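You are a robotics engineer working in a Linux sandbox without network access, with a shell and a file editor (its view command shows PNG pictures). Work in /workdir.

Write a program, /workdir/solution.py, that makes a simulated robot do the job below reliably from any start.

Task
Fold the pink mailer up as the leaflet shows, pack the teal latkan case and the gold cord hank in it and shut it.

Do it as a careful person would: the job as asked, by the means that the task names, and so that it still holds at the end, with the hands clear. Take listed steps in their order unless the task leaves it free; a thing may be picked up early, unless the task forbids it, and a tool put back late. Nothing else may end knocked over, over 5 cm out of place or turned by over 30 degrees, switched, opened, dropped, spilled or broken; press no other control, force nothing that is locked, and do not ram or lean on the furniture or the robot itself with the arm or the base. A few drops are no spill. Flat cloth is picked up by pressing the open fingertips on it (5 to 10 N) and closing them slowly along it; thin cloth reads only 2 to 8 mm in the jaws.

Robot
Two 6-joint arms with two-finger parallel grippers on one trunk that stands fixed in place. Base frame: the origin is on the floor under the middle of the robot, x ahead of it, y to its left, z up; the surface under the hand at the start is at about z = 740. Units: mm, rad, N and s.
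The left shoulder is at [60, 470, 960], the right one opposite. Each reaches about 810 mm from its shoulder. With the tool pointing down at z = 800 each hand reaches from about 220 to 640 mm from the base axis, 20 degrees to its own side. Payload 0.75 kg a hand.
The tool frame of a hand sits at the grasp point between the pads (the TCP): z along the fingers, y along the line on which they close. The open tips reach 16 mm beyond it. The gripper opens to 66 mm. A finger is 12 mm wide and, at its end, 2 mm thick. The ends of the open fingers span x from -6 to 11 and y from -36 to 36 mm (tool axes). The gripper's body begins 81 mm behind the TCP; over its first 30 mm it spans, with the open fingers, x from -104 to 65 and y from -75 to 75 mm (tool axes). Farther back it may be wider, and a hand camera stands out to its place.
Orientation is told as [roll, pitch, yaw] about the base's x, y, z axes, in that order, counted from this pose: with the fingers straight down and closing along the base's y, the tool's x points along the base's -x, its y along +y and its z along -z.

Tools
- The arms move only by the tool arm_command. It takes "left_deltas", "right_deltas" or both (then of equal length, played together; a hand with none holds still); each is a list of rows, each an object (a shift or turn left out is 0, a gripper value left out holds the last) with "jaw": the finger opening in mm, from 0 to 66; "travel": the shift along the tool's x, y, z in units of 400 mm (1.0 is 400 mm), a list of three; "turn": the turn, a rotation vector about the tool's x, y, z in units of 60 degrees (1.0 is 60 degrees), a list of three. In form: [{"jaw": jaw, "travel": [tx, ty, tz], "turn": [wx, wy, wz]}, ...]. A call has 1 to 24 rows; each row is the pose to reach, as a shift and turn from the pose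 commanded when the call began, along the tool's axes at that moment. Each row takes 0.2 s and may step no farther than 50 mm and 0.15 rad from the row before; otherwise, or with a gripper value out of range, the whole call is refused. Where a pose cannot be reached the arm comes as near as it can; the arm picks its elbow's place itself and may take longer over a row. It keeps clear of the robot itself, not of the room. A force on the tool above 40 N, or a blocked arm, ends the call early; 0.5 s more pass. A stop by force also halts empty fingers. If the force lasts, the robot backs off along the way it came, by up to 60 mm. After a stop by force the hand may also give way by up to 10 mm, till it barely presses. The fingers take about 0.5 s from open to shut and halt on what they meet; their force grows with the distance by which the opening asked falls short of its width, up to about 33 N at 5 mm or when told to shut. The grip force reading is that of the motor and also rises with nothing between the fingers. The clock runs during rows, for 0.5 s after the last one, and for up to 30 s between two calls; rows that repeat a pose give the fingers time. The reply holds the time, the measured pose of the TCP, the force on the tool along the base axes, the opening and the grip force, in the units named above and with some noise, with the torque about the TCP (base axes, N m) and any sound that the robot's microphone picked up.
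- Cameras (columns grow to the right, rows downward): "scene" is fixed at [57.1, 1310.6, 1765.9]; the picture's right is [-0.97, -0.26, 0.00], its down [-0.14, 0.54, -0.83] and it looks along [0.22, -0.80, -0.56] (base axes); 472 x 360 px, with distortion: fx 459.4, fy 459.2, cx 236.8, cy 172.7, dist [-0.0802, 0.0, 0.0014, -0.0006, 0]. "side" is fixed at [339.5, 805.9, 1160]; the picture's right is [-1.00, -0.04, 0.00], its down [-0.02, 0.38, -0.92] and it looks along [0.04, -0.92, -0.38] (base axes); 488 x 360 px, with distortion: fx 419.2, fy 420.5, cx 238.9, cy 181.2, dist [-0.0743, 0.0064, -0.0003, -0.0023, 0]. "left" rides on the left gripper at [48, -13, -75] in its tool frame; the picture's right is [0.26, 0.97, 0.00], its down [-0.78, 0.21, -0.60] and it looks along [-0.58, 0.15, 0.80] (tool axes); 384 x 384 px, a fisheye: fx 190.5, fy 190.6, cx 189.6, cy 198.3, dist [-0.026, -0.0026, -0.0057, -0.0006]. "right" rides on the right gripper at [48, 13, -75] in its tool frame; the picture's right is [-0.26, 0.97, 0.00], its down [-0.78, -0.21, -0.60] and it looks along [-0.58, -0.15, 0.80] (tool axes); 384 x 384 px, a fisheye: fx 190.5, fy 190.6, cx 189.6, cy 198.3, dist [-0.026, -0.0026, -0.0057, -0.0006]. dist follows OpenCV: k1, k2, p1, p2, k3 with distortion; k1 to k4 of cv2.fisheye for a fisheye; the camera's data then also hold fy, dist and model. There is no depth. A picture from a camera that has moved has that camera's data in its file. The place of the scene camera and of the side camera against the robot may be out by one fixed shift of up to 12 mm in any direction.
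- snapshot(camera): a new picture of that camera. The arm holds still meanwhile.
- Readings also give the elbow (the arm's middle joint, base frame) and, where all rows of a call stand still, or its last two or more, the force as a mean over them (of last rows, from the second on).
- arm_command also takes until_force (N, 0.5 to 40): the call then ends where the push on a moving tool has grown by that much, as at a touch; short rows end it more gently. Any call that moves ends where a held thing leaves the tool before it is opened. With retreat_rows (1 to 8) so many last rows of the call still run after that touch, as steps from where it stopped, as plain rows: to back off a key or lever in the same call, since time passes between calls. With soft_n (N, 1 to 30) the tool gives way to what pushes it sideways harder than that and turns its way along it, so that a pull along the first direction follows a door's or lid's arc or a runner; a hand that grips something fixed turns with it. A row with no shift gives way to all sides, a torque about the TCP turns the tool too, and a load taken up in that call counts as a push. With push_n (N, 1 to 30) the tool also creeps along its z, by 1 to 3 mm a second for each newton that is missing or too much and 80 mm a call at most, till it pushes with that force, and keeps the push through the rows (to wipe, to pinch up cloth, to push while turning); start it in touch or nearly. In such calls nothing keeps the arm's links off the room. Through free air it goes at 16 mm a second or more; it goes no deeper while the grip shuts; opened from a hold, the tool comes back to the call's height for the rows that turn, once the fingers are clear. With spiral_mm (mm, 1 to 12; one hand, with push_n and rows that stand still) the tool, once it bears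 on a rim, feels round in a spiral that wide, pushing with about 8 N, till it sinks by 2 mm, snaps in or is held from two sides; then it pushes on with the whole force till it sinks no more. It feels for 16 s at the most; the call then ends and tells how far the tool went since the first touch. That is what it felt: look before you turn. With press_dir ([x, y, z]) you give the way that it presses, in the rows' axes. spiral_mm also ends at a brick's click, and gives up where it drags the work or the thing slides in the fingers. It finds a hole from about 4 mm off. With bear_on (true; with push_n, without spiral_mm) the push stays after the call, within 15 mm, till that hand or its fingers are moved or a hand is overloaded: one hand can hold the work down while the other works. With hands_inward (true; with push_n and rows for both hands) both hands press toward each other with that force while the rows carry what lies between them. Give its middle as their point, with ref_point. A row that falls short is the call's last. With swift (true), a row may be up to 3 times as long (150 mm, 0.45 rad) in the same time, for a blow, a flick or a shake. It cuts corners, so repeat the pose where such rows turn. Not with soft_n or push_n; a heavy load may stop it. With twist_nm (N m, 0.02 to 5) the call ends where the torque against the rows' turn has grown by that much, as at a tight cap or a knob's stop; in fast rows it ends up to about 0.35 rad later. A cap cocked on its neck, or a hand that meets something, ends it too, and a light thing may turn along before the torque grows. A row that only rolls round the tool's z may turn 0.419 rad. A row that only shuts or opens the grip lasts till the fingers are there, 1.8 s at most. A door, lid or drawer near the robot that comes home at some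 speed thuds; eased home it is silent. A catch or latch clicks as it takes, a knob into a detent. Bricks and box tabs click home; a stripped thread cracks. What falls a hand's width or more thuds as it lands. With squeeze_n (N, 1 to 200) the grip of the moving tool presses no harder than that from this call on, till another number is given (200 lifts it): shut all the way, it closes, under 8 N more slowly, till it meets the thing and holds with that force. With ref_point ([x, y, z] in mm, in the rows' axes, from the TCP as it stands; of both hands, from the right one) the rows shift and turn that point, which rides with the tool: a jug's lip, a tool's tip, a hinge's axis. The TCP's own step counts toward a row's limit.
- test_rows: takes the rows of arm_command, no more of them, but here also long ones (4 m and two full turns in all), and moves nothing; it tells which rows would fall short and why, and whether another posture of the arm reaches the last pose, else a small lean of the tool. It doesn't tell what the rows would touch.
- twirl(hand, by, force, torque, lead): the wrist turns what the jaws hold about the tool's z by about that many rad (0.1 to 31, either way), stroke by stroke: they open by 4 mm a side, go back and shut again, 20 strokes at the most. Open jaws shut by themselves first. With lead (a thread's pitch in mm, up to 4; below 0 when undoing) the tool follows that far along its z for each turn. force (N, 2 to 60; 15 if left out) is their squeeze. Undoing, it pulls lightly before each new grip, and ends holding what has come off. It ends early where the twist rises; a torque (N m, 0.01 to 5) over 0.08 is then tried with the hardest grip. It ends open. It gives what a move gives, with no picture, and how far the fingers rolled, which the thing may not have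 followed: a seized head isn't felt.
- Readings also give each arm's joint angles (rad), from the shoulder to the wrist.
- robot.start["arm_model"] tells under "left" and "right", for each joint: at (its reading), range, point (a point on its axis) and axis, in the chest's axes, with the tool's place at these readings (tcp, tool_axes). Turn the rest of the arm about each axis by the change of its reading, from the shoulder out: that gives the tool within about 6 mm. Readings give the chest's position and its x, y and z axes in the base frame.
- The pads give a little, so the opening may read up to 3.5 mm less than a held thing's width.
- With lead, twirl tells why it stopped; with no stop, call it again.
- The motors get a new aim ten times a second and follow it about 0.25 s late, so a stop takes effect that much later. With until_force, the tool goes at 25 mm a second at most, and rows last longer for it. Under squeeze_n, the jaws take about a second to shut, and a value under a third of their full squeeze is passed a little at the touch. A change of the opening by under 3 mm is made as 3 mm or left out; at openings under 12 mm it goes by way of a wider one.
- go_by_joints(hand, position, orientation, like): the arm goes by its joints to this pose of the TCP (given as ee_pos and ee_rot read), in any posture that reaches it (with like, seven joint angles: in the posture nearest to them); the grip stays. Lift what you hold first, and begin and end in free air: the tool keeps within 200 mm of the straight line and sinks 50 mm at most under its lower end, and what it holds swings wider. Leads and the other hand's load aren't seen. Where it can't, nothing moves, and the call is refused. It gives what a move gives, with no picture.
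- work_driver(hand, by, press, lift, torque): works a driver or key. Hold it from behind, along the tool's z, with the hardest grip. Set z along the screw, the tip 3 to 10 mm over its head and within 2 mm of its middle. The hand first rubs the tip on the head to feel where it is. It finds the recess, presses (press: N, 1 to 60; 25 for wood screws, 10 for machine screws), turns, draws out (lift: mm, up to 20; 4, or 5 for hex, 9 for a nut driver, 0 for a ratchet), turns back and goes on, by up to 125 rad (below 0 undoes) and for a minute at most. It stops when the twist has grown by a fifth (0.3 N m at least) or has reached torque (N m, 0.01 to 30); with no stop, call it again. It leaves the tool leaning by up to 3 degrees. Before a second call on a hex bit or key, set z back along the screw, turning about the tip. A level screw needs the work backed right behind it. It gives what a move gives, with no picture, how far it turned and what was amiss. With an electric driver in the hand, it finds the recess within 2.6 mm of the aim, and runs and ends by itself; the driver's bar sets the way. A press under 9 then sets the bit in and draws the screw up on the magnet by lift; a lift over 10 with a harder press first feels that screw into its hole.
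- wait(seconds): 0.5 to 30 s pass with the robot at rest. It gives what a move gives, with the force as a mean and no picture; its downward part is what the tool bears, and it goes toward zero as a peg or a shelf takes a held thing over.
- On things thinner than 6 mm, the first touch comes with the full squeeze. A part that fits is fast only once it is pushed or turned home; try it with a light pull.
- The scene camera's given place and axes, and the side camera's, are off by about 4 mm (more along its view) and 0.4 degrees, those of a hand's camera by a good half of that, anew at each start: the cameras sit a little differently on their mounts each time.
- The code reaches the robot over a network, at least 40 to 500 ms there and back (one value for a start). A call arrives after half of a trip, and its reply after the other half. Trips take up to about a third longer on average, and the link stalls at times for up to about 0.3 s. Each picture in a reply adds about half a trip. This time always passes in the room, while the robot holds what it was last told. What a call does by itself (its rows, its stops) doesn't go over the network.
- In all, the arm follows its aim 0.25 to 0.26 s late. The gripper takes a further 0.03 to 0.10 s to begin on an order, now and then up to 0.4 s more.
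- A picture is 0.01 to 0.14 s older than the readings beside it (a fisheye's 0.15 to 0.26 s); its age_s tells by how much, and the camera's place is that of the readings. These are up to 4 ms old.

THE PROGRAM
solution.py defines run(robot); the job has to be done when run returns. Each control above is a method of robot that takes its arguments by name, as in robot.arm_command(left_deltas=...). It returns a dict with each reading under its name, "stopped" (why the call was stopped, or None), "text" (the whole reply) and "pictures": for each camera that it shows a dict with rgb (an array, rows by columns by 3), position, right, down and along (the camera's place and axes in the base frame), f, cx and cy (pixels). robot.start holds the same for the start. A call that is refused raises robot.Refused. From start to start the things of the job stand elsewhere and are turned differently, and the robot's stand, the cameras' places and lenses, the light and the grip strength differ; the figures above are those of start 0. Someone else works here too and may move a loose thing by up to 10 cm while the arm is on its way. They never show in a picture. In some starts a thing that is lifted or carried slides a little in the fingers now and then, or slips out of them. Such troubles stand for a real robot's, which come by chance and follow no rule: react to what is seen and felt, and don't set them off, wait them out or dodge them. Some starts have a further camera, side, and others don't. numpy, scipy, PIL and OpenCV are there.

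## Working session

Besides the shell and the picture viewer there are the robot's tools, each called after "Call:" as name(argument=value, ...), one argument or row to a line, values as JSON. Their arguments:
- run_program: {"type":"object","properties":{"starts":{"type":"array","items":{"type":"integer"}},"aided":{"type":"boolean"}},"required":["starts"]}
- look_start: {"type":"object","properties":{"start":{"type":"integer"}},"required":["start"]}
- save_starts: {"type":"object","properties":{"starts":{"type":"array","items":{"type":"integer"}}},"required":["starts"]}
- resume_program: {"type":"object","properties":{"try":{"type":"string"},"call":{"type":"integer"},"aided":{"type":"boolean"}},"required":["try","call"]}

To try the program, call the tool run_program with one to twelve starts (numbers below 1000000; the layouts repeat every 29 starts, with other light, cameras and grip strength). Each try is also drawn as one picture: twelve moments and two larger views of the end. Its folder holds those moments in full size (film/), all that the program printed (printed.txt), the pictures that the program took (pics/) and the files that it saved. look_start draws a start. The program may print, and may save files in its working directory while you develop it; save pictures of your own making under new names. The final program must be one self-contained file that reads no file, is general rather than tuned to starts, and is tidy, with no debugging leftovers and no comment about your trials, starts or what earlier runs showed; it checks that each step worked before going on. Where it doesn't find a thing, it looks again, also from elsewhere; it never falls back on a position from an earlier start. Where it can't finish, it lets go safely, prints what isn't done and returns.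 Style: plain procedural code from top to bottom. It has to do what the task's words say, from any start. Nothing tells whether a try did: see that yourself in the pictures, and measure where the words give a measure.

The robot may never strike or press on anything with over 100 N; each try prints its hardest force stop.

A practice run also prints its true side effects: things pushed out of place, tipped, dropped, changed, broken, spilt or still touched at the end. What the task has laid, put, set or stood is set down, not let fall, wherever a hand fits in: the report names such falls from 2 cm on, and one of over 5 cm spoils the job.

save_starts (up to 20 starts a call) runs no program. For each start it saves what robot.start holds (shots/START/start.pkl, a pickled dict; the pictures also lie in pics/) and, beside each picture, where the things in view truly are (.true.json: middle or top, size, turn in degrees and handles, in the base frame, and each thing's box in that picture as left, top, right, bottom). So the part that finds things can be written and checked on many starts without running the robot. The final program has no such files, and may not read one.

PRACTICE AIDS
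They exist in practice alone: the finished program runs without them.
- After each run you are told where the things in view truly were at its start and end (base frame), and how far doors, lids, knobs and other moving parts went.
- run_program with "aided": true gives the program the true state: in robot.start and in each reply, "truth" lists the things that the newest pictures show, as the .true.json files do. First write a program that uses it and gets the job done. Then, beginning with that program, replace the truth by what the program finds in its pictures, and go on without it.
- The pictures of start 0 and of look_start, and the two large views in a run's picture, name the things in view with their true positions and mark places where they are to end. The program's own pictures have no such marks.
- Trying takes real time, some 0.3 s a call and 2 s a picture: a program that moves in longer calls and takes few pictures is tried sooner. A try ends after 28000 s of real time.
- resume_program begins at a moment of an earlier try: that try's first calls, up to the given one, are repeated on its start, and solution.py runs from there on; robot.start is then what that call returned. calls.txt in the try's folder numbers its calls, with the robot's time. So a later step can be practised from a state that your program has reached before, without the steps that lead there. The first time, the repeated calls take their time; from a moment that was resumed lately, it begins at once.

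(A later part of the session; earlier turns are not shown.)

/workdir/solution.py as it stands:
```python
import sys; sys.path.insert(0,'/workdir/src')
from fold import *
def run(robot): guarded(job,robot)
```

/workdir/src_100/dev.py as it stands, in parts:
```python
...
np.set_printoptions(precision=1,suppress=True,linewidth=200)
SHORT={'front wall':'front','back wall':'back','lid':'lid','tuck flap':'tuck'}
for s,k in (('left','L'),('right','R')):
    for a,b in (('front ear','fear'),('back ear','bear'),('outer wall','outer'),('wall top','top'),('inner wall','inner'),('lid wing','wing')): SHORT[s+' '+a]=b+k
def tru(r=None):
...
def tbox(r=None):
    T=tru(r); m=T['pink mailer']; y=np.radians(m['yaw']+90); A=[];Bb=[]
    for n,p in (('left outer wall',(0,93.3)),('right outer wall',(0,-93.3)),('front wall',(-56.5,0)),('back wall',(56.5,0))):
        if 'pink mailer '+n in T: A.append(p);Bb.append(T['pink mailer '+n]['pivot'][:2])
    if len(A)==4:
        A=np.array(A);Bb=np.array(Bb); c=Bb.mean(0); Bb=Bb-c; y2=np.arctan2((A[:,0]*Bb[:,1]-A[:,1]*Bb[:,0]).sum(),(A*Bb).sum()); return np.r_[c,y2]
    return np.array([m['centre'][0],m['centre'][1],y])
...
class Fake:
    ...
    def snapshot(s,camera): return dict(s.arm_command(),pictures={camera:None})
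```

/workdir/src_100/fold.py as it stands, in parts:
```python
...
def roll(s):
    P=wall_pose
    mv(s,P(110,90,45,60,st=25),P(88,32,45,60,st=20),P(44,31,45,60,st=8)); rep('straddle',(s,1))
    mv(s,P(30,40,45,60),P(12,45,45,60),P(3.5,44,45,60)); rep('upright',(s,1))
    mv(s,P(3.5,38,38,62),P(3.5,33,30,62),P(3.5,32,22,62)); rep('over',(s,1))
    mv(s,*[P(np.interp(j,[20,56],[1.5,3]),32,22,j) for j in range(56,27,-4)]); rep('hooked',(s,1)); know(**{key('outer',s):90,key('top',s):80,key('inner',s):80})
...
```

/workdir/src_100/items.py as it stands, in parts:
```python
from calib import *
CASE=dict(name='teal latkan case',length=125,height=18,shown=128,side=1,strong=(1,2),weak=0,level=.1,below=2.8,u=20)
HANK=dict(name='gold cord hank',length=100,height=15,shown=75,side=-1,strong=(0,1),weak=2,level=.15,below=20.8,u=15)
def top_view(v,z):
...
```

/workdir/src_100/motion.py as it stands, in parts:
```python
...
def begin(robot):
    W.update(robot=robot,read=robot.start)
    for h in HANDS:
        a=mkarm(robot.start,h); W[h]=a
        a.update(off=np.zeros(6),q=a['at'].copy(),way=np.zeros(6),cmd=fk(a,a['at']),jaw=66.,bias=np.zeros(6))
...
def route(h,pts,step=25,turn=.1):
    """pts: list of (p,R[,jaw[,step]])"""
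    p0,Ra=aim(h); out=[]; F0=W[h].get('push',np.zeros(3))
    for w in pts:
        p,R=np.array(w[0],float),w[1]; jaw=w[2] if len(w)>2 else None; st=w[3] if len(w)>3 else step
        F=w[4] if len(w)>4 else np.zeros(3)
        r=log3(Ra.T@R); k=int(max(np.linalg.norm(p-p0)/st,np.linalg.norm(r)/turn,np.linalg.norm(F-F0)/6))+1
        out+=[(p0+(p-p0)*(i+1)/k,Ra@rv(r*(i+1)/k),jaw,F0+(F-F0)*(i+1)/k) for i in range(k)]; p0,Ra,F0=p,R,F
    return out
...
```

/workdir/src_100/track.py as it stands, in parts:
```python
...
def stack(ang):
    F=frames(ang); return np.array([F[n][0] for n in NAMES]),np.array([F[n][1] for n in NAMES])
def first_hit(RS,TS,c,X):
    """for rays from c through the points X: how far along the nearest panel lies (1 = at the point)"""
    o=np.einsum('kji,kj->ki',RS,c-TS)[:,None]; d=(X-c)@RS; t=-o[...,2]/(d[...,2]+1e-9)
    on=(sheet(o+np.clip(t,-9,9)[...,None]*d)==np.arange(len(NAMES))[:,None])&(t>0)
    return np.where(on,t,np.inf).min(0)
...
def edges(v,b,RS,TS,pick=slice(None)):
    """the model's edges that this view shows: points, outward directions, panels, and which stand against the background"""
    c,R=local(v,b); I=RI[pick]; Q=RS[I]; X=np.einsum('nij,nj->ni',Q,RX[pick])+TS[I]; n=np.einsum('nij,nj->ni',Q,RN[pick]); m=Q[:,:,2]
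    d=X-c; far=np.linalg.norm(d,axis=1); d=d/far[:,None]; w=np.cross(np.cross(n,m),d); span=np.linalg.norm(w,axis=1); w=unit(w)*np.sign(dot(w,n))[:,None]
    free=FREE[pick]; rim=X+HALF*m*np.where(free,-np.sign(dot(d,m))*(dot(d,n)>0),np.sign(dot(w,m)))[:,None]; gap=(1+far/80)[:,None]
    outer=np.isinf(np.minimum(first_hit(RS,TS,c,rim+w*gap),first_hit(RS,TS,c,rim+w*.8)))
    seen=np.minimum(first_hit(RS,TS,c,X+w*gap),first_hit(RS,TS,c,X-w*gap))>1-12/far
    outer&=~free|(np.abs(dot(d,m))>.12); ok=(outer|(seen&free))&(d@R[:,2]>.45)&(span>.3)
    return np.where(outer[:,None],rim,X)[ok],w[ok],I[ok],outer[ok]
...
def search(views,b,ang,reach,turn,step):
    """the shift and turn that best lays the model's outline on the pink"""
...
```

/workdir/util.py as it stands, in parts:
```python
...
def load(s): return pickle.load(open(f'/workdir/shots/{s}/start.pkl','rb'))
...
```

```bash
cd /workdir; mkdir -p fin
cat > fin/a.py <<'E'
"""Fold the flat pink mailer into a box, pack the case and the hank in it and shut it.

The mailer is known as a sheet of hinged panels. Its place and its fold angles are measured by
laying this model on the pictures of the two hand cameras. Each step is checked in that way, the
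side walls also by the clicks of their tabs, and is repeated where it has not worked. Card springs
back, so each crease is bent well past its angle and held there for a while.

Lengths are in mm and forces in N. Angles are in degrees, except those of the joints and the turn
of the mailer on the table. The mailer's frame starts on the table under the middle of its base:
u points to the lid, v to the left and z up. The steps are written for the left hand and mirrored
for the right one.
"""
import re
from collections import namedtuple
from itertools import product

import cv2
import numpy as np
from scipy.spatial.transform import Rotation

LEFT, RIGHT, BOTH = 1, -1, 0
SIDES = (LEFT, RIGHT)
HAND = {LEFT: 'left', RIGHT: 'right'}

state = {}  # the robot, its last readings and what is known of the mailer and the things
arms = {}   # for each side: the arm's model, its calibration and what it was last told


class Trouble(Exception):
    """A step has gone wrong, and may be tried again."""


class Failed(Exception):
    """The job cannot be finished."""


# ---------------------------------------------------------------------------------------------
# Geometry

def rotation(vector):
    return Rotation.from_rotvec(vector).as_matrix()


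def rotation_vector(matrix):
    return Rotation.from_matrix(matrix).as_rotvec()


def turned(x=0, y=0, z=0):
    """The rotation whose vector is given in degrees."""
    return rotation(np.radians([x, y, z]))


def ray(degrees):
    """The unit vector of the plane at this angle."""
    return np.array([np.cos(np.radians(degrees)), np.sin(np.radians(degrees))])


def unit(vectors):
    return vectors / (np.linalg.norm(vectors, axis=-1, keepdims=True) + 1e-9)


def dot(a, b):
    return (a * b).sum(-1)


# ---------------------------------------------------------------------------------------------
# The arms

DOWN = np.diag([-1., 1, -1])                                 # tool axes, fingers straight down
JOINTS = [0, 1, 3, 4, 5, 6]                                  # the readings that are real joints
SAG = np.array([0, 18, 5.5, 0, .5, 0]) / 1e3                 # rad that a joint sinks by its load
FRICTION = np.array([4.5, 16, 11.5, 7, 7, 6]) / 1e3          # rad that it stays behind its aim
COMPLIANCE = np.array([5.9, 4.9, 3.0, 15, 6.2, 40]) / 1e6    # rad that it gives for each N mm
STAND_FRONT, STAND_TOP = 180, 833                            # x and z of the robot's stand
HAND_CORNERS = np.array([(x, side * y, z) for side in SIDES for x, y, z in (
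    (65, 27, -68), (32, 38, -45), (30, 60, -81), (-30, 60, -81), (-104, 24, -83))])

# A waypoint of the TCP in the base frame, with the opening (None keeps it), the longest step on
# the way to it and the force that the hand is to exert there.
Way = namedtuple('Way', 'point axes jaw step push', defaults=(None, 25, np.zeros(3)))


def call(tool, **arguments):
    """Use a tool of the robot, keep its readings and count the clicks that it hears."""
    reply = getattr(state['robot'], tool)(**arguments)
    state['reading'] = reply
    state['clicks'] += sum(line.count('click') for line in reply['text'].split('\n')
                           if line.startswith('heard'))
    return reply


def wait(seconds):
    call('wait', seconds=seconds)


def joints(side):
    return np.array(state['reading'][HAND[side] + '_joint angles'])[JOINTS]


def opening(side):
    return state['reading'][HAND[side] + '_grip_width']


def forward(arm, q):
    """The tool's place, its axes and its Jacobian at the joint angles q."""
    turn, shift, axes, pivots = np.eye(3), np.zeros(3), [], []
    for axis, pivot, change in zip(arm['axes'], arm['pivots'], q - arm['at']):
        axes.append(turn @ axis)
        pivots.append(turn @ pivot + shift)
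        joint = rotation(axis * change)
        shift = shift + turn @ (pivot - joint @ pivot)
        turn = turn @ joint
    point = turn @ arm['tcp'] + shift
    jacobian = np.vstack([np.cross(axes, point - np.array(pivots)).T, np.array(axes).T])
    return point, turn @ arm['tool'], jacobian


def tool_pose(arm, q):
    return forward(arm, q)[:2]


def inverse(arm, point, axes, q):
    """The joint angles near q that give this pose of the tool, and whether they reach it."""
    q = np.array(q, float)
    for _ in range(50):
        now, now_axes, jacobian = forward(arm, q)
        error = np.r_[(point - now) / 300, rotation_vector(axes @ now_axes.T)]
        if np.abs(error).max() < 1e-6:
            break
        jacobian[:3] /= 300
        change = np.linalg.solve(jacobian.T @ jacobian + 1e-5 * np.eye(6), jacobian.T @ error)
        q += change * min(1, .3 / np.abs(change).max())
    return q, np.abs(error).max() < 1e-3


def solve(arm, point, axes, margin):
    """The joint readings for a true pose, and whether it is reached within the joints' ranges."""
    q, reached = inverse(arm, point, axes, arm['q'] + arm['offset'])
    q = q - arm['offset']
    low, high = arm['range'].T
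    return q, reached and (q > low + margin).all() and (q < high - margin).all()


def reachable(side, way, wrist_bend=.3):
    """Whether the hand gets there with a bent elbow and wrist, clear of the robot's stand."""
    q, reached = solve(arms[side], way.point, way.axes, .05)
    x, _, z = (way.point + HAND_CORNERS @ way.axes.T).T
    clear = np.maximum(x - STAND_FRONT, z - STAND_TOP).min() > 8
    return reached and clear and q[2] > .45 and abs(q[4]) > wrist_bend


def where(side):
    """The true pose of the tool by the readings."""
    return Way(*tool_pose(arms[side], joints(side) + arms[side]['offset']))


def aim(side):
    """The true pose that the tool was last sent to."""
    return Way(*tool_pose(arms[side], arms[side]['q'] + arms[side]['offset']))


def set_up_arm(side):
    start = state['robot'].start
    model, camera = start['arm_model'][HAND[side]], start['pictures'][HAND[side]]
    chest = np.array([0, 0, 960.])
    axes = np.array(model['axis'])[JOINTS]
    arm = dict(at=np.array(model['at'])[JOINTS], range=np.array(model['range'])[JOINTS],
               axes=axes / np.linalg.norm(axes, axis=1, keepdims=True),
               pivots=np.array(model['point'])[JOINTS] + chest, tcp=np.array(model['tcp']) + chest,
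               tool=Rotation.from_matrix(np.array(model['tool_axes']).T).as_matrix())
    point, axes = tool_pose(arm, arm['at'])
    view = Rotation.from_matrix(np.array([camera[k] for k in ('right', 'down', 'along')]).T)
    mount = axes.T @ (np.array(camera['position']) - point), axes.T @ view.as_matrix()
    arm.update(given_mount=mount, mount=mount, correction=np.zeros(12), offset=np.zeros(6),
               q=arm['at'].copy(), home=arm['at'].copy(), told=(point, axes), goal=(point, axes),
               jaw=66., push=np.zeros(3), bend=np.zeros(6), heading=np.zeros(6))
    arms[side] = arm


def go_by_joints(side, point, axes, **options):
    """Command a pose outright, not as a shift from the one commanded before."""
    call('go_by_joints', hand=HAND[side], position=point.tolist(),
         orientation=Rotation.from_matrix(axes @ DOWN.T).as_euler('xyz').tolist(), **options)
    arms[side].update(told=(point, axes), goal=(point, axes))


def go_home(side):
    arm, point = arms[side], np.array([350., side * 200, 900])
    go_by_joints(side, point, DOWN)
    arm['q'] = arm['home'] = inverse(arm, point, DOWN, arm['q'])[0]


def route(side, ways):
    """Straight lines in small steps from the present aim through these waypoints."""
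    last, path = aim(side)._replace(push=arms[side]['push']), []
    for way in ways:
        shift, more = way.point - last.point, way.push - last.push
        turn = rotation_vector(last.axes.T @ way.axes)
        count = 1 + int(max(np.linalg.norm(shift) / way.step, np.linalg.norm(turn) / .1,
                            np.linalg.norm(more) / 6))
        for share in np.arange(1, count + 1) / count:
            path.append(Way(last.point + shift * share, last.axes @ rotation(turn * share),
                            way.jaw, push=last.push + more * share))
        last = way
    return path


def commands_for(arm, path):
    """What to command so that the soft arm truly follows the path and pushes as it says."""
    commands = []
    for way in path:
        q, reached = solve(arm, way.point, way.axes, .02)
        if not reached or q[2] < .3:
            raise Trouble('a pose is out of reach')
        bend = COMPLIANCE * (way.push @ forward(arm, q)[2][:3])
        heading = np.clip(arm['heading'] + (q + bend - arm['q'] - arm['bend']) / .002, -1, 1)
        arm.update(q=q, bend=bend, heading=heading, push=way.push)
        if way.jaw is not None:
            arm['jaw'] = way.jaw
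        commands.append(Way(*tool_pose(arm, q + bend - SAG + FRICTION * heading), arm['jaw']))
    return commands


def split_into_rows(commands, first):
    """Both hands' commands from the first on as rows, and how many are done after each row."""
    rows, done = {side: [] for side in SIDES}, []
    last = {side: Way(*arms[side]['told']) for side in SIDES}
    for index in range(first, len(commands[LEFT])):
        goal = {side: commands[side][index] for side in SIDES}
        shift = {side: goal[side].point - last[side].point for side in SIDES}
        turn = {side: rotation_vector(last[side].axes.T @ goal[side].axes) for side in SIDES}
        count = 1 + int(max(max(np.linalg.norm(shift[side]) / 48, np.linalg.norm(turn[side]) / .145)
                            for side in SIDES))
        for side, share in product(SIDES, np.arange(1, count + 1) / count):
            rows[side].append(Way(last[side].point + shift[side] * share,
                                  last[side].axes @ rotation(turn[side] * share), goal[side].jaw))
        done += [index] * (count - 1) + [index + 1]
        last = goal
    return rows, done


def send(rows, **options):
    for side in SIDES:
        point, axes = arms[side]['told']
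        options[HAND[side] + '_deltas'] = [
            dict(jaw=float(row.jaw), travel=(axes.T @ (row.point - point) / 400).tolist(),
                 turn=(rotation_vector(axes.T @ row.axes) / (np.pi / 3)).tolist())
            for row in rows[side]]
        arms[side]['told'] = rows[side][-1][:2]
    return call('arm_command', **options)


def play(paths, **options):
    """Run the paths, one for each side that moves, together. A stop raises Trouble."""
    length = max(len(path) for path in paths.values())
    planned, commands = {side: dict(arms[side]) for side in SIDES}, {}
    for side, arm in planned.items():
        if side in paths:
            commands[side] = commands_for(arm, (paths[side] + paths[side][-1:] * length)[:length])
        else:
            commands[side] = [Way(*arm['goal'], arm['jaw'])] * length
    for side in SIDES:
        arms[side].update(planned[side], goal=commands[side][-1][:2])
    first = 0
    while first < length:
        rows, done = split_into_rows(commands, first)
        size = int(np.ceil(len(done) / np.ceil(len(done) / 24)))
        reply = send({side: rows[side][:size] for side in SIDES}, **options)
        stop = reply['stopped']
        if not stop:
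            first = done[size - 1]
            continue
        for side in SIDES:
            arms[side]['told'] = tool_pose(arms[side], joints(side) - SAG)
        if 'left the tool' in stop:  # card slides off the fingertips in the course of a fold
            row = int(re.search(r'row (\d+)', stop)[1])
            first = min(done[row - 3] if row > 2 else first, length - 1)
            continue
        for side in SIDES:
            arms[side].update(q=joints(side), goal=arms[side]['told'], jaw=rows[side][0].jaw,
                              push=np.zeros(3), bend=np.zeros(6))
        raise Trouble(stop.split(' (the readings')[0])


def go(side, *ways, **options):
    play({side: route(side, ways)}, **options)


def go_both(left, right):
    play({LEFT: route(LEFT, left), RIGHT: route(RIGHT, right)})


E
cat > fin/b.py <<'E'
# ---------------------------------------------------------------------------------------------
# The mailer's model. Its place, called box, is [x, y, turn, z] of the middle of its base.

TABLE = 740
HALF = 1.4  # half the card's thickness


def part(side, name):
    return f'{HAND[side]} {name}'


def cut_panels():
    """Each panel of the flat sheet with its outline, and the panel and line it is hinged on."""
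    panels = {}

    def add(name, parent, pivot, axis, outline):
        panels[name] = dict(parent=parent, pivot=np.array([*pivot, 0.]), axis=np.array([*axis, 0.]),
                            outline=np.array([[u, v, 0.] for u, v in outline]))

    for name, parent, u, sense, half in (
            ('base', None, 0, 1, [(-56.5, 93.3), (56.5, 93.3)]),
            ('front wall', 'base', -56.5, 1,
             [(-109.4, 3), (-112.6, 7.7), (-118.7, 10), (-118.7, 90), (-56.5, 90)]),
            ('back wall', 'base', 56.5, -1, [(56.5, 90), (119.4, 90)]),
            ('lid', 'back wall', 119.4, -1, [(119.4, 82), (229, 82)]),
            ('flap', 'lid', 229, -1,
             [(229, 77.2), (265, 76.8), (275, 73.6), (282, 66.4), (285, 57)])):
        add(name, parent, (u, 0), (0, sense), half + [(a, -b) for a, b in half[::-1]])
    ear = [(60, 90), (116.7, 90), (115.5, 115.5), (101.3, 141.3), (60, 141.3)]
    for side in SIDES:
        for name, parent, v, outline in (
                ('front ear', 'front wall', 90, [(-a, b) for a, b in ear]),
                ('back ear', 'back wall', 90, ear),
                ('outer wall', 'base', 93.3,
                 [(-57.5, 93.3), (57.5, 93.3), (57.5, 156.3), (-57.5, 156.3)]),
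                ('wall top', part(side, 'outer wall'), 156.3,
                 [(-53.5, 156.3), (53.5, 156.3), (53.5, 163.2), (-53.5, 163.2)]),
                ('inner wall', part(side, 'wall top'), 163.2,
                 [(-53.5, 163.2), (53.5, 163.2), (50.8, 222.8), (40, 222.8), (39, 225.5),
                  (20, 225.5), (19, 222.8), (-19, 222.8), (-20, 225.5), (-39, 225.5),
                  (-40, 222.8), (-50.8, 222.8)]),
                ('wing', 'lid', 82,
                 [(123, 82), (222.5, 82), (203.2, 135), (168.6, 135), (152.5, 125.7),
                  (138.3, 113.5), (127.6, 99.3)])):
            add(part(side, name), parent, (0, side * v), (side, 0),
                [(a, side * b) for a, b in outline])
    return panels


PANELS = cut_panels()
NAMES = list(PANELS)
HINGES = NAMES[1:]
UPRIGHT_AT_MOST = ('back wall', 'lid', 'left outer wall', 'right outer wall')


def family(name):
    """The panel and all that hang on it."""
    return [name] + [member for child in NAMES if PANELS[child]['parent'] == name
                     for member in family(child)]


def draw_sheet():
    """A map of the flat sheet, one pixel a mm, that holds the number of each panel."""
    sheet = np.full((460, 420), -1, np.int16)
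    for index, panel in enumerate(PANELS.values()):
        corners = np.round((panel['outline'][:, :2] + [125, 230]) * 16).astype(np.int32)
        cv2.fillPoly(sheet, [corners], index, shift=4)
    return sheet


SHEET = draw_sheet()
CARRIES = np.array([[name in family(hinge) for name in NAMES] for hinge in HINGES])


def panel_at(points):
    return SHEET[np.clip(np.round(points[..., 1] + 230).astype(int), 0, 459),
                 np.clip(np.round(points[..., 0] + 125).astype(int), 0, 419)]


def sample_rims(spacing=5):
    """Points round all panels: their places, outward normals, panels, and which are cut edges."""
    samples = []
    for index, panel in enumerate(PANELS.values()):
        starts, ends = panel['outline'], np.roll(panel['outline'], -1, 0)
        sense = np.sign(np.cross(starts, ends)[:, 2].sum())
        for a, b in zip(starts, ends):
            length = np.linalg.norm(b - a)
            count = max(1, int(length / spacing))
            normal = sense * np.cross((b - a) / length, [0, 0, 1])
            samples += [(a + (b - a) * (k + .5) / count, normal, index) for k in range(count)]
    points, normals, owners = map(np.array, zip(*samples))
    creased = [other >= 0 and (PANELS[NAMES[other]]['parent'] == NAMES[own]
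                               or PANELS[NAMES[own]]['parent'] == NAMES[other])
               for own, other in zip(owners, panel_at(points + 2 * normals))]
    return points, normals, owners, ~np.array(creased)


RIM_POINTS, RIM_NORMALS, RIM_PANELS, RIM_CUT = sample_rims()


def folded(angles):
    """The shape at these fold angles: a rotation and a shift for each panel."""
    frames = {'base': (np.eye(3), np.zeros(3))}
    for name in HINGES:
        panel = PANELS[name]
        turn, shift = frames[panel['parent']]
        fold = rotation(panel['axis'] * np.radians(angles.get(name, 0.)))
        frames[name] = turn @ fold, shift + turn @ (panel['pivot'] - fold @ panel['pivot'])
    return tuple(np.array(column) for column in zip(*frames.values()))


def box_frame(box):
    return np.array([box[0], box[1], box[3]]), rotation([0, 0, box[2]])


# ---------------------------------------------------------------------------------------------
# Laying the model on pictures

def project(camera, points):
    """The pixels of points that are given in the axes of a fisheye camera."""
    x, y, z = np.moveaxis(points, -1, 0)
    k1, k2, k3, k4 = camera['dist'][:4]
    radius = np.hypot(x, y) + 1e-9
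    off_axis = np.minimum(np.arctan2(radius, z), 1.45)
    square = off_axis ** 2
    scale = off_axis * (1 + square * (k1 + square * (k2 + square * (k3 + square * k4)))) / radius
    return np.stack([camera['f'] * x * scale + camera['cx'],
                     camera['fy'] * y * scale + camera['cy']], -1)


def sample(image, pixels):
    pixels = pixels.astype(np.float32)
    return cv2.remap(image, pixels[..., 0].copy(), pixels[..., 1].copy(), cv2.INTER_LINEAR)


def make_view(camera, place=None, axes=None):
    """A picture with its camera's pose, its pinkness and where no black gripper hides it."""
    image = cv2.GaussianBlur(camera['rgb'].astype(np.float32), (0, 0), .8)
    bright = image.max(2)
    dark = (bright < .27 * np.percentile(bright, 90)).astype(np.uint8)
    dark = cv2.morphologyEx(dark, cv2.MORPH_OPEN, np.ones((4, 4), np.uint8))
    clear = 1 - cv2.dilate(dark, np.ones((5, 5), np.uint8)).astype(np.float32)
    pink = (image[..., 0] * .6 + image[..., 2] * .4 - image[..., 1]) / (bright + 20)
    return dict(camera=camera, place=place, axes=axes, pink=pink, light=np.log(bright + 20),
                clear=clear, card=(np.clip((pink - .05) / .1, 0, 1) - .5) * clear)


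def viewpoint(view, box):
    """The camera's place and axes as seen from the mailer."""
    origin, axes = box_frame(box)
    return axes.T @ (view['place'] - origin), axes.T @ view['axes']


def pixels_of(view, box, points):
    eye, axes = viewpoint(view, box)
    return project(view['camera'], (points - eye) @ axes)


def first_hit(shape, eye, points):
    """How far along the rays from the eye through the points (1 at them) a panel first lies."""
    turns, shifts = shape
    origins = np.einsum('kji,kj->ki', turns, eye - shifts)[:, None]
    rays = (points - eye) @ turns
    far = -origins[..., 2] / (rays[..., 2] + 1e-9)
    met = panel_at(origins + np.clip(far, -9, 9)[..., None] * rays)
    return np.where((met == np.arange(len(NAMES))[:, None]) & (far > 0), far, np.inf).min(0)


def visible_edges(view, box, shape, pick=slice(None)):
    """The rim points in sight, their outward directions, panels, and which are on the outline."""
    eye, axes = viewpoint(view, box)
    panels, cut = RIM_PANELS[pick], RIM_CUT[pick]
    turns = shape[0][panels]
    points = np.einsum('nij,nj->ni', turns, RIM_POINTS[pick]) + shape[1][panels]
    normals, faces = np.einsum('nij,nj->ni', turns, RIM_NORMALS[pick]), turns[:, :, 2]
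    far = np.linalg.norm(points - eye, axis=1)
    rays = (points - eye) / far[:, None]
    across = np.cross(np.cross(normals, faces), rays)
    outward = unit(across) * np.sign(dot(across, normals))[:, None]
    face = np.where(cut, -np.sign(dot(rays, faces)) * (dot(rays, normals) > 0),
                    np.sign(dot(outward, faces)))
    corners = points + HALF * faces * face[:, None]
    gap = outward * (1 + far / 80)[:, None]
    outline = np.isinf(np.minimum(first_hit(shape, eye, corners + gap),
                                  first_hit(shape, eye, corners + outward * .8)))
    outline &= ~cut | (np.abs(dot(rays, faces)) > .12)
    in_front = np.minimum(first_hit(shape, eye, points + gap),
                          first_hit(shape, eye, points - gap)) > 1 - 12 / far
    good = ((outline | (in_front & cut)) & (rays @ axes[:, 2] > .45)
            & (np.linalg.norm(across, axis=1) > .3))
    points = np.where(outline[:, None], corners, points)
    return points[good], outward[good], panels[good], outline[good]


def edge_pixels(view, box, points, outward):
    """Where edges lie in the picture, their outward normals there, and the pixels per mm."""
    pixels = pixels_of(view, box, points)
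    along = np.cross(outward, unit(points - viewpoint(view, box)[0]))
    tangents = unit(pixels_of(view, box, points + along) - pixels)
    normals = np.c_[tangents[:, 1], -tangents[:, 0]]
    scale = dot(pixels_of(view, box, points + outward) - pixels, normals)
    return pixels, normals * np.sign(scale)[:, None], np.abs(scale)


def edge_strength(view, pixels, normals, outline, offsets):
    """The contrast (0 to about 1) at offsets along the normals, and where the view is clear."""
    spots, half = pixels[:, None] + offsets[:, None] * normals[:, None], 1.5 * normals[:, None]
    pink = sample(view['pink'], spots - half) - sample(view['pink'], spots + half)
    light = sample(view['light'], spots - half) - sample(view['light'], spots + half)
    clear = sample(view['clear'], spots) > .9
    return np.where(outline[:, None], pink / .13, np.hypot(pink / .1, light / .3)) * clear, clear


def covered_card(view, box, shape):
    """The pink pixels that the model covers, less the others that it covers."""
    points = np.einsum('nij,nj->ni', shape[0][RIM_PANELS], RIM_POINTS) + shape[1][RIM_PANELS]
    pixels = np.round(8 * pixels_of(view, box, points)).astype(np.int32)
    mask = np.zeros(view['card'].shape, np.uint8)
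    for index in range(len(NAMES)):
        cv2.fillPoly(mask, [pixels[RIM_PANELS == index]], 1, shift=3)
    return view['card'][mask > 0].sum()


def support(views, box, angles, pick):
    """How well the pictures bear out these fold angles, by area and by the picked edges."""
    shape, total = folded(angles), 0
    for view in views:
        total += covered_card(view, box, shape) / 30
        points, outward, _, outline = visible_edges(view, box, shape, pick)
        if len(points):
            pixels, normals, _ = edge_pixels(view, box, points, outward)
            offsets = np.arange(-1.5, 1.6, .75)
            strength, clear = edge_strength(view, pixels, normals, outline, offsets)
            bare = sample(view['pink'], (pixels - 4 * normals)[None])[0] < .06
            total += ((np.clip(strength.max(1), 0, 1) - .4 - .5 * bare) * clear.all(1)).sum()
    return total


def scan_hinge(views, box, angles, hinge, guess):
    """The angle of one hinge that the pictures bear out best."""
    pick = np.isin(RIM_PANELS, [NAMES.index(name) for name in family(hinge)])
    values = range(0, 94 if hinge in UPRIGHT_AT_MOST else 150, 3)
    scores = [support(views, box, {**angles, hinge: value}, pick) - abs(value - guess) / 30
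              for value in values]
    return values[np.argmax(scores)]


def search_place(views, box, angles, reach, turn, step):
    """The place near box that best lays the model's outline on the pink."""
    shape, grid = folded(angles), np.arange(-reach, reach + 1, step)
    shifts = np.array([(x, y, 0) for x in grid for y in grid])
    turns = np.arange(-turn, turn + 1e-6, step / 150)
    score = np.zeros((len(turns), len(shifts)))
    for view in views:
        points, outward, _, outline = visible_edges(view, box, shape)
        points, outward = points[outline][::2], outward[outline][::2]
        if not len(points):
            continue
        card = cv2.GaussianBlur(view['card'], (0, 0), step / 4)
        for row, inside in product(range(len(turns)), (1, -1)):
            moved = (points - inside * step * outward) @ rotation([0, 0, turns[row]]).T
            score[row] += inside * sample(card, pixels_of(view, box, moved + shifts[:, None])).sum(1)
    score -= .03 * np.linalg.norm(shifts, axis=1)
    row, column = np.unravel_index(score.argmax(), score.shape)
    return box + np.r_[(box_frame(box)[1] @ shifts[column])[:2], turns[row], 0]


def match_edges(views, box, angles, reach):
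    """Seek each visible edge within reach pixels of the model.

    Gives, for those that are found, how they move with the place and the angles, how far off they
    are and which are on the outline; and how many edges of the outline were sought.
    """
    turns, shifts = shape = folded(angles)
    axes = np.array([turn @ PANELS[name]['axis'] for name, turn in zip(HINGES, turns[1:])])
    pivots = np.array([turn @ PANELS[name]['pivot'] for name, turn in zip(HINGES, turns[1:])])
    pivots, offsets = pivots + shifts[1:], np.arange(-reach, reach + .01, .25)
    slopes, errors, outlines, sought = np.zeros((0, 3 + len(HINGES))), [], np.zeros(0, bool), 0
    for view in views:
        points, outward, panels, outline = visible_edges(view, box, shape)
        if not len(points):
            continue
        pixels, normals, scale = edge_pixels(view, box, points, outward)
        strength, clear = edge_strength(view, pixels, normals, outline, offsets)
        best = (strength * np.exp(-.5 * (offsets / reach) ** 2)).argmax(1)
        found = (strength[np.arange(len(best)), best] > .45) & clear[:, len(offsets) // 2]
        swing = np.cross(axes[:, None], points - pivots[:, None]) * CARRIES[:, panels, None]
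        slope = np.c_[outward[:, :2], np.radians(np.cross(points, outward)[:, 2]),
                      np.radians(dot(swing, outward).T)] * scale[:, None]
        slopes = np.r_[slopes, slope[found]]
        errors = np.r_[errors, offsets[best][found]]
        outlines = np.r_[outlines, outline[found]]
        sought += (clear.all(1) & outline).sum()
    return slopes, np.array(errors), outlines, sought


def refine(views, box, angles, slack, reaches):
    """Fit the place and the angles to the edges. Also gives the share of the outline that fits."""
    first = np.array([angles[name] for name in HINGES], float)
    values = first.copy()
    stiffness = np.r_[.01, .01, .01, np.array([slack[name] for name in HINGES], float) ** -2]
    for reach in reaches:
        slopes, errors, outline, sought = match_edges(views, box, dict(zip(HINGES, values)), reach)
        change = np.zeros(len(stiffness))
        for _ in range(5):
            misfit = (errors - slopes @ change) / (.3 + reach / 5)
            weights = np.where(outline, 1, .25) / (1 + misfit ** 2) / (1 + reach / 2) ** 2
            change = np.linalg.solve(
                slopes.T @ (slopes * weights[:, None]) + np.diag(stiffness),
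                slopes.T @ (weights * errors) - stiffness * np.r_[0, 0, 0, values - first])
        box = box + np.r_[box_frame(box)[1][:2, :2] @ change[:2], np.radians(change[2]), 0]
        values += change[3:]
    fitting = (np.abs(errors - slopes @ change) < 1.5) & outline
    return box, dict(zip(HINGES, values)), fitting.sum() / max(sought, 30)


def track(views, box, angles, unsure, locked, reach):
    """Measure the mailer's place and angles, starting from what is believed of them."""
    unsure = [name for name in HINGES if name in unsure and name not in locked]
    believed, angles = angles, {**angles, **locked}
    slack = {name: 3 if abs(angles[name]) > 6 else .7 for name in HINGES}
    slack.update({**dict.fromkeys(unsure, 12), **dict.fromkeys(locked, .3)})
    box = search_place(views, box, angles, reach, min(reach / 130, .5), 6 if reach < 40 else 12)
    box = refine(views, box, angles, slack, (8, 5))[0]
    for name in unsure * (2 if len(unsure) > 1 else 1):
        angles[name] = scan_hinge(views, box, angles, name, believed[name])
    return refine(views, box, angles, slack, (5, 3, 2, 2))


def find_sheet(views):
    """Search all of the table in front of the robot for the flat mailer."""
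    box = search_place(views, np.array([330, 0, 0, TABLE + HALF]), {}, 196, 1.2, 14)
    return search_place(views, box, {}, 28, .14, 7)


# ---------------------------------------------------------------------------------------------
# Calibration. An arm's correction holds the errors of its six joint readings and the shift and
# turn of its camera on the hand. Its angles are counted in mm at the length LEVER.

LEVER = 200
TIP_CORNERS = np.array([(x, y, 17) for x in (-1.5, 8) for y in (-2.4, 2.4)])
FINGER_EDGES = (  # from, to, the stretch that is used, its points, and the side the finger is on
    ((-1.5, 0, 17), (-25.7, 6.8, -49), (.06, .9), 14, 1),
    ((8, 0, 17), (-1.5, 0, 17), (.3, .7), 4, 1),
    ((8, 2.4, 17), (17.45, 21.7, -29), (.1, .6), 10, -1))
Shot = namedtuple('Shot', 'side q camera jaw')


def mount_of(side, correction):
    place, axes = arms[side]['given_mount']
    return place + correction[6:9], rotation(correction[9:] / LEVER) @ axes


def camera_pose(side, q, correction):
    point, axes = tool_pose(arms[side], q + correction[:6] / LEVER)
    place, turn = mount_of(side, correction)
    return point + axes @ place, axes @ turn


def match_fingers(shot, correction, reach):
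    """Points on the hand's own fingers, their normals in the picture and where they are seen."""
    points, along = [], []
    for finger, (start, end, stretch, count, sense) in product(SIDES, FINGER_EDGES):
        a, b = (np.array([start, end]) + [0, shot.jaw / 2, 0]) * [1, finger, 1]
        points += [a + (b - a) * share for share in np.linspace(*stretch, count)]
        along += [(b - a) / np.linalg.norm(b - a) * finger * sense] * count
    points, (place, axes) = np.array(points), mount_of(shot.side, correction)
    pixels = project(shot.camera, (points - place) @ axes)
    tangents = unit(project(shot.camera, (points + along - place) @ axes) - pixels)
    normals = np.c_[tangents[:, 1], -tangents[:, 0]]
    image = cv2.GaussianBlur(shot.camera['rgb'].max(2).astype(np.float32), (0, 0), .6)
    offsets = np.arange(-reach - 1, reach + 1.01, .125)
    profile = sample(image, pixels[:, None] + offsets[:, None] * normals[:, None])
    drop = (profile[:, :-16] - profile[:, 16:]) * (profile[:, 16:] < 80)
    found = drop.max(1) > 35
    seen = dot(pixels, normals) - reach + drop.argmax(1) * .125
    return points[found], normals[found], seen[found]


def match_sheet(view, box, reach):
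    """The same for the outline of the flat mailer, and how many of its points were sought."""
    points, outward, _, outline = visible_edges(view, box, folded({}))
    points, outward = points[outline], outward[outline]
    if not len(points):
        return points, points[:, :2], points[:, 0], 0
    pixels, normals, _ = edge_pixels(view, box, points, outward)
    offsets = np.arange(-reach, reach + .01, .25)
    strength, clear = edge_strength(view, pixels, normals, outline[outline], offsets)
    best = strength.argmax(1)
    found = ((strength.max(1) > .5) & clear[:, len(offsets) // 2]
             & (best > 0) & (best < len(offsets) - 1))
    seen = dot(pixels, normals) + offsets[best]
    return points[found], normals[found], seen[found], clear.all(1).sum()


def unpack(unknowns):
    """The mailer's place and the arms' corrections in the calibration's unknowns."""
    return unknowns[:4] / [1, 1, LEVER, 1], {LEFT: unknowns[4:16], RIGHT: unknowns[16:]}


def calibration_errors(unknowns, shots, sheets, fingers, touches):
    """The misfits of the sheet in each shot, then of the fingers, then of touches on the sheet."""
    box, corrections = unpack(unknowns)
    origin, turn = box_frame(box)
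    errors = []
    for shot, (points, normals, seen, _) in zip(shots, sheets):
        place, axes = camera_pose(shot.side, shot.q, corrections[shot.side])
        pixels = project(shot.camera, (points @ turn.T + origin - place) @ axes)
        errors.append(dot(pixels, normals) - seen)
    for shot, (points, normals, seen) in zip(shots, fingers):
        place, axes = mount_of(shot.side, corrections[shot.side])
        errors.append(dot(project(shot.camera, (points - place) @ axes), normals) - seen)
    for side, q in touches:
        point, axes = tool_pose(arms[side], q + corrections[side][:6] / LEVER)
        lowest = (point + TIP_CORNERS @ axes.T)[:, 2].min()
        errors.append(np.full(150, lowest - box[3] - HALF + .6))
    return errors


def calibrate(shots, box, touches=(), reaches=(24, 16, 10, 6, 4, 3)):
    """Fit the flat mailer's place and the arms' corrections. Tells whether all shots agree."""
    unknowns = np.r_[box * [1, 1, LEVER, 1], arms[LEFT]['correction'], arms[RIGHT]['correction']]
    prior = np.r_[unknowns[:3], TABLE + HALF, np.zeros(24)]
    stiffness = np.r_[30, 30, 30, 2, np.tile([6] * 6 + [2.5] * 3 + [1.5] * 3, 2)] ** -2.
    views = [make_view(shot.camera) for shot in shots]
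    for reach in reaches:
        box, corrections = unpack(unknowns)
        for view, shot in zip(views, shots):
            view['place'], view['axes'] = camera_pose(shot.side, shot.q, corrections[shot.side])
        sheets = [match_sheet(view, box, reach) for view in views]
        fingers = [match_fingers(shot, corrections[shot.side], min(reach, 14)) for shot in shots]
        for _ in range(3):
            trials = [unknowns, *(unknowns + .05 * np.eye(len(unknowns)))]
            errors, *varied = [
                np.concatenate(calibration_errors(trial, shots, sheets, fingers, touches))
                for trial in trials]
            slopes = (np.array(varied) - errors).T / .05
            weights = 1 / (1 + (errors / (reach / 5)) ** 2) / (reach / 2) ** 2
            unknowns = unknowns - np.linalg.solve(
                slopes.T @ (slopes * weights[:, None]) + np.diag(stiffness),
                slopes.T @ (weights * errors) + stiffness * (unknowns - prior))
    for errors, sheet in zip(calibration_errors(unknowns, shots, sheets, fingers, ()), sheets):
        if (np.abs(errors) < 1.5).sum() + 10 < .5 * (sheet[3] + 10):
            return False
    state['box'], corrections = unpack(unknowns)
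    for side, correction in corrections.items():
        arms[side].update(correction=correction, offset=correction[:6] / LEVER)
    return True


# ---------------------------------------------------------------------------------------------
# The things to pack: their size, the length over which their colour shows, the colour channels
# that are strong and weak in it, and at which u and on what height they are to lie in the mailer.

THINGS = (
    dict(name='teal latkan case', length=125, width=47, height=18, coloured=128,
         strong=(1, 2), weak=0, tint=.1, u=20, bed=2.8),
    dict(name='gold cord hank', length=100, width=47, height=15, coloured=75,
         strong=(0, 1), weak=2, tint=.15, u=15, bed=20.8))
Blob = namedtuple('Blob', 'misfit x y turn')


def blobs(view, thing, z):
    """Patches of the thing's colour, taken to lie on the height z; the best fit in size first."""
    x, y = np.meshgrid(np.arange(120, 640.), np.arange(-600, 600.))
    plane = np.stack([x, y, np.full_like(x, z + .6 * thing['height'])], -1)
    points = (plane - view['place']) @ view['axes']
    pixels = project(view['camera'], points)
    image = sample(view['camera']['rgb'], pixels).astype(np.float32)
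    grey = ((sample(view['clear'], pixels) > .5) & (unit(points)[..., 2] > .5)
            & (image.min(2) > .72 * image.max(2)))
    if grey.sum() < 2000:
        return []
    image /= np.median(image[grey], axis=0)
    tint = (image[..., thing['strong']].min(2) - image[..., thing['weak']]) / (image.max(2) + .25)
    mask = (tint > thing['tint']).astype(np.uint8)
    mask = cv2.morphologyEx(mask, cv2.MORPH_OPEN, np.ones((2, 2), np.uint8))
    disc = cv2.getStructuringElement(cv2.MORPH_ELLIPSE, (15, 15))
    mask = cv2.morphologyEx(mask, cv2.MORPH_CLOSE, disc)
    found = []
    for contour in cv2.findContours(mask, cv2.RETR_EXTERNAL, cv2.CHAIN_APPROX_NONE)[0]:
        if len(contour) >= 60:
            (column, row), (width, length), turn = cv2.minAreaRect(contour)
            if width > length:
                width, length, turn = length, width, turn + 90
            misfit = abs(width - thing['width']) / 12 + abs(length - thing['coloured']) / 20
            found.append(Blob(misfit, column + 119.5, row - 600.5, turn))
    return sorted(found)


E
sed -i "s/arm.update(given_mount=mount, mount=mount, correction/arm.update(given_mount=mount, correction/" fin/a.py; awk 'length>100{print FILENAME": "FNR}' fin/a.py fin/b.py
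```

```text
fin/b.py: 262
```

```bash
cd /workdir; python3 - <<'E'
def sub(f,a,b):
    s=open(f).read(); assert s.count(a)==1,(f,a,s.count(a)); open(f,'w').write(s.replace(a,b))
sub('fin/c.py',"call('snapshot', camera=HAND[side])['pictures']","state['robot'].snapshot(camera=HAND[side])['pictures']")
sub('fin/d.py',"""        move(side, *[astride(5, 10, 0)] * 4, *[astride(-6, 10, 0, 4 if stroke < 3 else 6, z=27)] * 2)
""","""        move(side, *[astride(5, 10, 0)] * 4,
             *[astride(-6, 10, 0, down=4 if stroke < 3 else 6, z=27)] * 2)
""")
sub('replay.py',"            return s.load()\n","            if k=='snapshot': return dict(text='',pictures={kw['camera']:pickle.load(open(f'{D}/shots/{s.n}.pkl','rb'))['cam']})\n            return s.load()\n")
E
cat fin/[abcd].py > fin/final.py; (for s in 0 20; do timeout 560 python3 replay.py 100_start$s 2>&1 | tail -6 | cut -c1-220 & done; wait)
```

```text
So far the gold cord hank is in the way: stopped in row 2 (right hand): the force on the tool passed its limit at 52 N.
DIFF 227 arm_command arm_command (113,) (127,) 99 ['call', 'send', 'play', 'go', 'move', 'fold_front_ear', '<lambda>']
100_start20 227 of 550 worst 99
DIFF 233 arm_command arm_command (155,) (141,) 99 ['call', 'send', 'play', 'go', 'move', 'fold_front_ear', '<lambda>']
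100_start0 233 of 556 worst 99
```

```bash
cd /workdir; cp -r src_100 /tmp/src_rp; sed -i 's|np.linalg.norm(F-F0)/6))+1|np.linalg.norm(F-F0)/6)+1e-3)+1|' /tmp/src_rp/motion.py; sed -i "s|/workdir/src_100|/tmp/src_rp|; s|/workdir/fin/final.py'|/tmp/final_rp.py'|" replay.py; sed 's|np.linalg.norm(more) / 6))|np.linalg.norm(more) / 6)+1e-3)|' fin/final.py > /tmp/final_rp.py; rm /tmp/rp100*/old.pkl; (for s in 0 20; do timeout 570 python3 replay.py 100_start$s 2>&1 | tail -6 | cut -c1-220 & done; wait)
```

```text
So far the gold cord hank is in the way: stopped in row 2 (right hand): the force on the tool passed its limit at 52 N.
The mailer is folded, packed and shut.
100_start20 550 of 550 worst 1.0019363116953173e-10
The mailer is folded, packed and shut.
100_start0 556 of 556 worst 2.339604066037282e-10
```

```bash
cd /workdir; cat > t5.py <<'E'
import sys,pickle,glob; sys.path.insert(0,'/workdir/fin')
import numpy as np, final as F
np.set_printoptions(precision=1,suppress=True,linewidth=200)
class R: pass
for d in sorted(glob.glob('runs/100_*')+glob.glob('runs/097_*')):
    r=R(); r.start=pickle.load(open(d+'/st/0.pkl','rb'))['read']; F.begin(r)
    ns=sorted(int(f.split('/')[-1][:-4]) for f in glob.glob(d+'/shots/*.pkl'))[:7]
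    S=[pickle.load(open(f'{d}/shots/{n}.pkl','rb')) for n in ns]; out=d[5:]
    V=[]
    for s in S:
        side=1 if s['name']=='left' else -1; F.arms[side]['correction']=S[6]['W'][s['name']]['fix']; V.append(F.view_of(F.Shot(side,s['q'],s['cam'],66)))
    T={t['name']:t for t in (r.start['truth']['things'] if isinstance(r.start['truth'],dict) else r.start['truth'])}
    for th in F.THINGS:
        b=sorted(b for v in V[:6] for b in F.blobs(v,th,741.4)); c=np.array(T[th['name']]['centre'][:2]) if th['name'] in T else np.zeros(2)
        wrong=[x for x in b if np.hypot(*(c-x[1:3]))>70]
        out+=f' | {b[0].misfit:.1f} err {np.hypot(*(c-b[0][1:3])):.0f} wrong {np.array(wrong[0][:3]) if wrong else None}' if b else ' | none'
    print(out,'| left spy gold',np.array(F.blobs(V[6],F.THINGS[1],741.4)[:1])[:,:3] if F.blobs(V[6],F.THINGS[1],741.4) else None)
E
python3 t5.py
```

```text
097_start10 | 0.3 err 10 wrong [  2.6 619.  103. ] | 0.3 err 4 wrong None | left spy gold None
097_start14 | 1.0 err 3 wrong [  6.4 531.8 552.1] | 0.1 err 3 wrong None | left spy gold None
097_start15 | 1.2 err 2 wrong [  2.9 566.4 -49.2] | 0.2 err 3 wrong None | left spy gold None
097_start16 | 0.4 err 5 wrong [  1.2 243.5 140.8] | 0.9 err 17 wrong None | left spy gold None
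097_start17 | 1.3 err 15 wrong [   2.1  302.7 -264.1] | 0.1 err 6 wrong None | left spy gold None
097_start18 | 0.6 err 8 wrong None | 0.3 err 2 wrong None | left spy gold None
097_start19 | 0.9 err 6 wrong [   0.9  236.2 -159.7] | 0.1 err 4 wrong None | left spy gold None
097_start3 | 0.3 err 4 wrong [  7.3 531.8 464.8] | 0.2 err 6 wrong [  5.6 332.5 223. ] | left spy gold None
097_start4 | 1.0 err 6 wrong [  1.2 460.8 547.4] | 0.2 err 2 wrong None | left spy gold None
097_start9 | 0.3 err 7 wrong None | 0.1 err 5 wrong None | left spy gold None
100_start0 | 0.3 err 4 wrong [  7.4 581.8 513.6] | 0.5 err 10 wrong None | left spy gold None
100_start1 | 1.9 err 7 wrong None | 0.2 err 3 wrong None | left spy gold None
100_start16 | 0.3 err 3 wrong [  1.4 246.1 143.4] | 1.0 err 17 wrong None | left spy gold None
100_start20 | 1.5 err 27 wrong [  1.5 218.7 398.1] | 0.4 err 6 wrong [  5.6 411.8 372.5] | left spy gold None
100_start21 | 0.2 err 4 wrong [  3.6 621.5  -9.5] | 0.5 err 2 wrong None | left spy gold None
100_start22 | 0.6 err 3 wrong [  7.8 533.2 552.6] | 0.0 err 9 wrong None | left spy gold None
100_start23 | 1.6 err 8 wrong [  21.5  508.5 -201. ] | 0.5 err 3 wrong None | left spy gold [[  5.6 483.  356.7]]
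100_start24 | 0.5 err 5 wrong [  3.  619.6 375.2] | 0.2 err 2 wrong None | left spy gold None
100_start25 | 0.7 err 444 wrong [  0.7 183.  -24. ] | 0.2 err 8 wrong None | left spy gold None
100_start26 | 0.4 err 5 wrong None | 0.1 err 4 wrong None | left spy gold None
100_start27 | 0.8 err 339 wrong [  0.8 614.5  31.5] | 0.2 err 6 wrong None | left spy gold None
100_start5 | 1.1 err 9 wrong [   2.1  414.1 -532.2] | 0.5 err 11 wrong [  5.6 416.1 310.5] | left spy gold None
```

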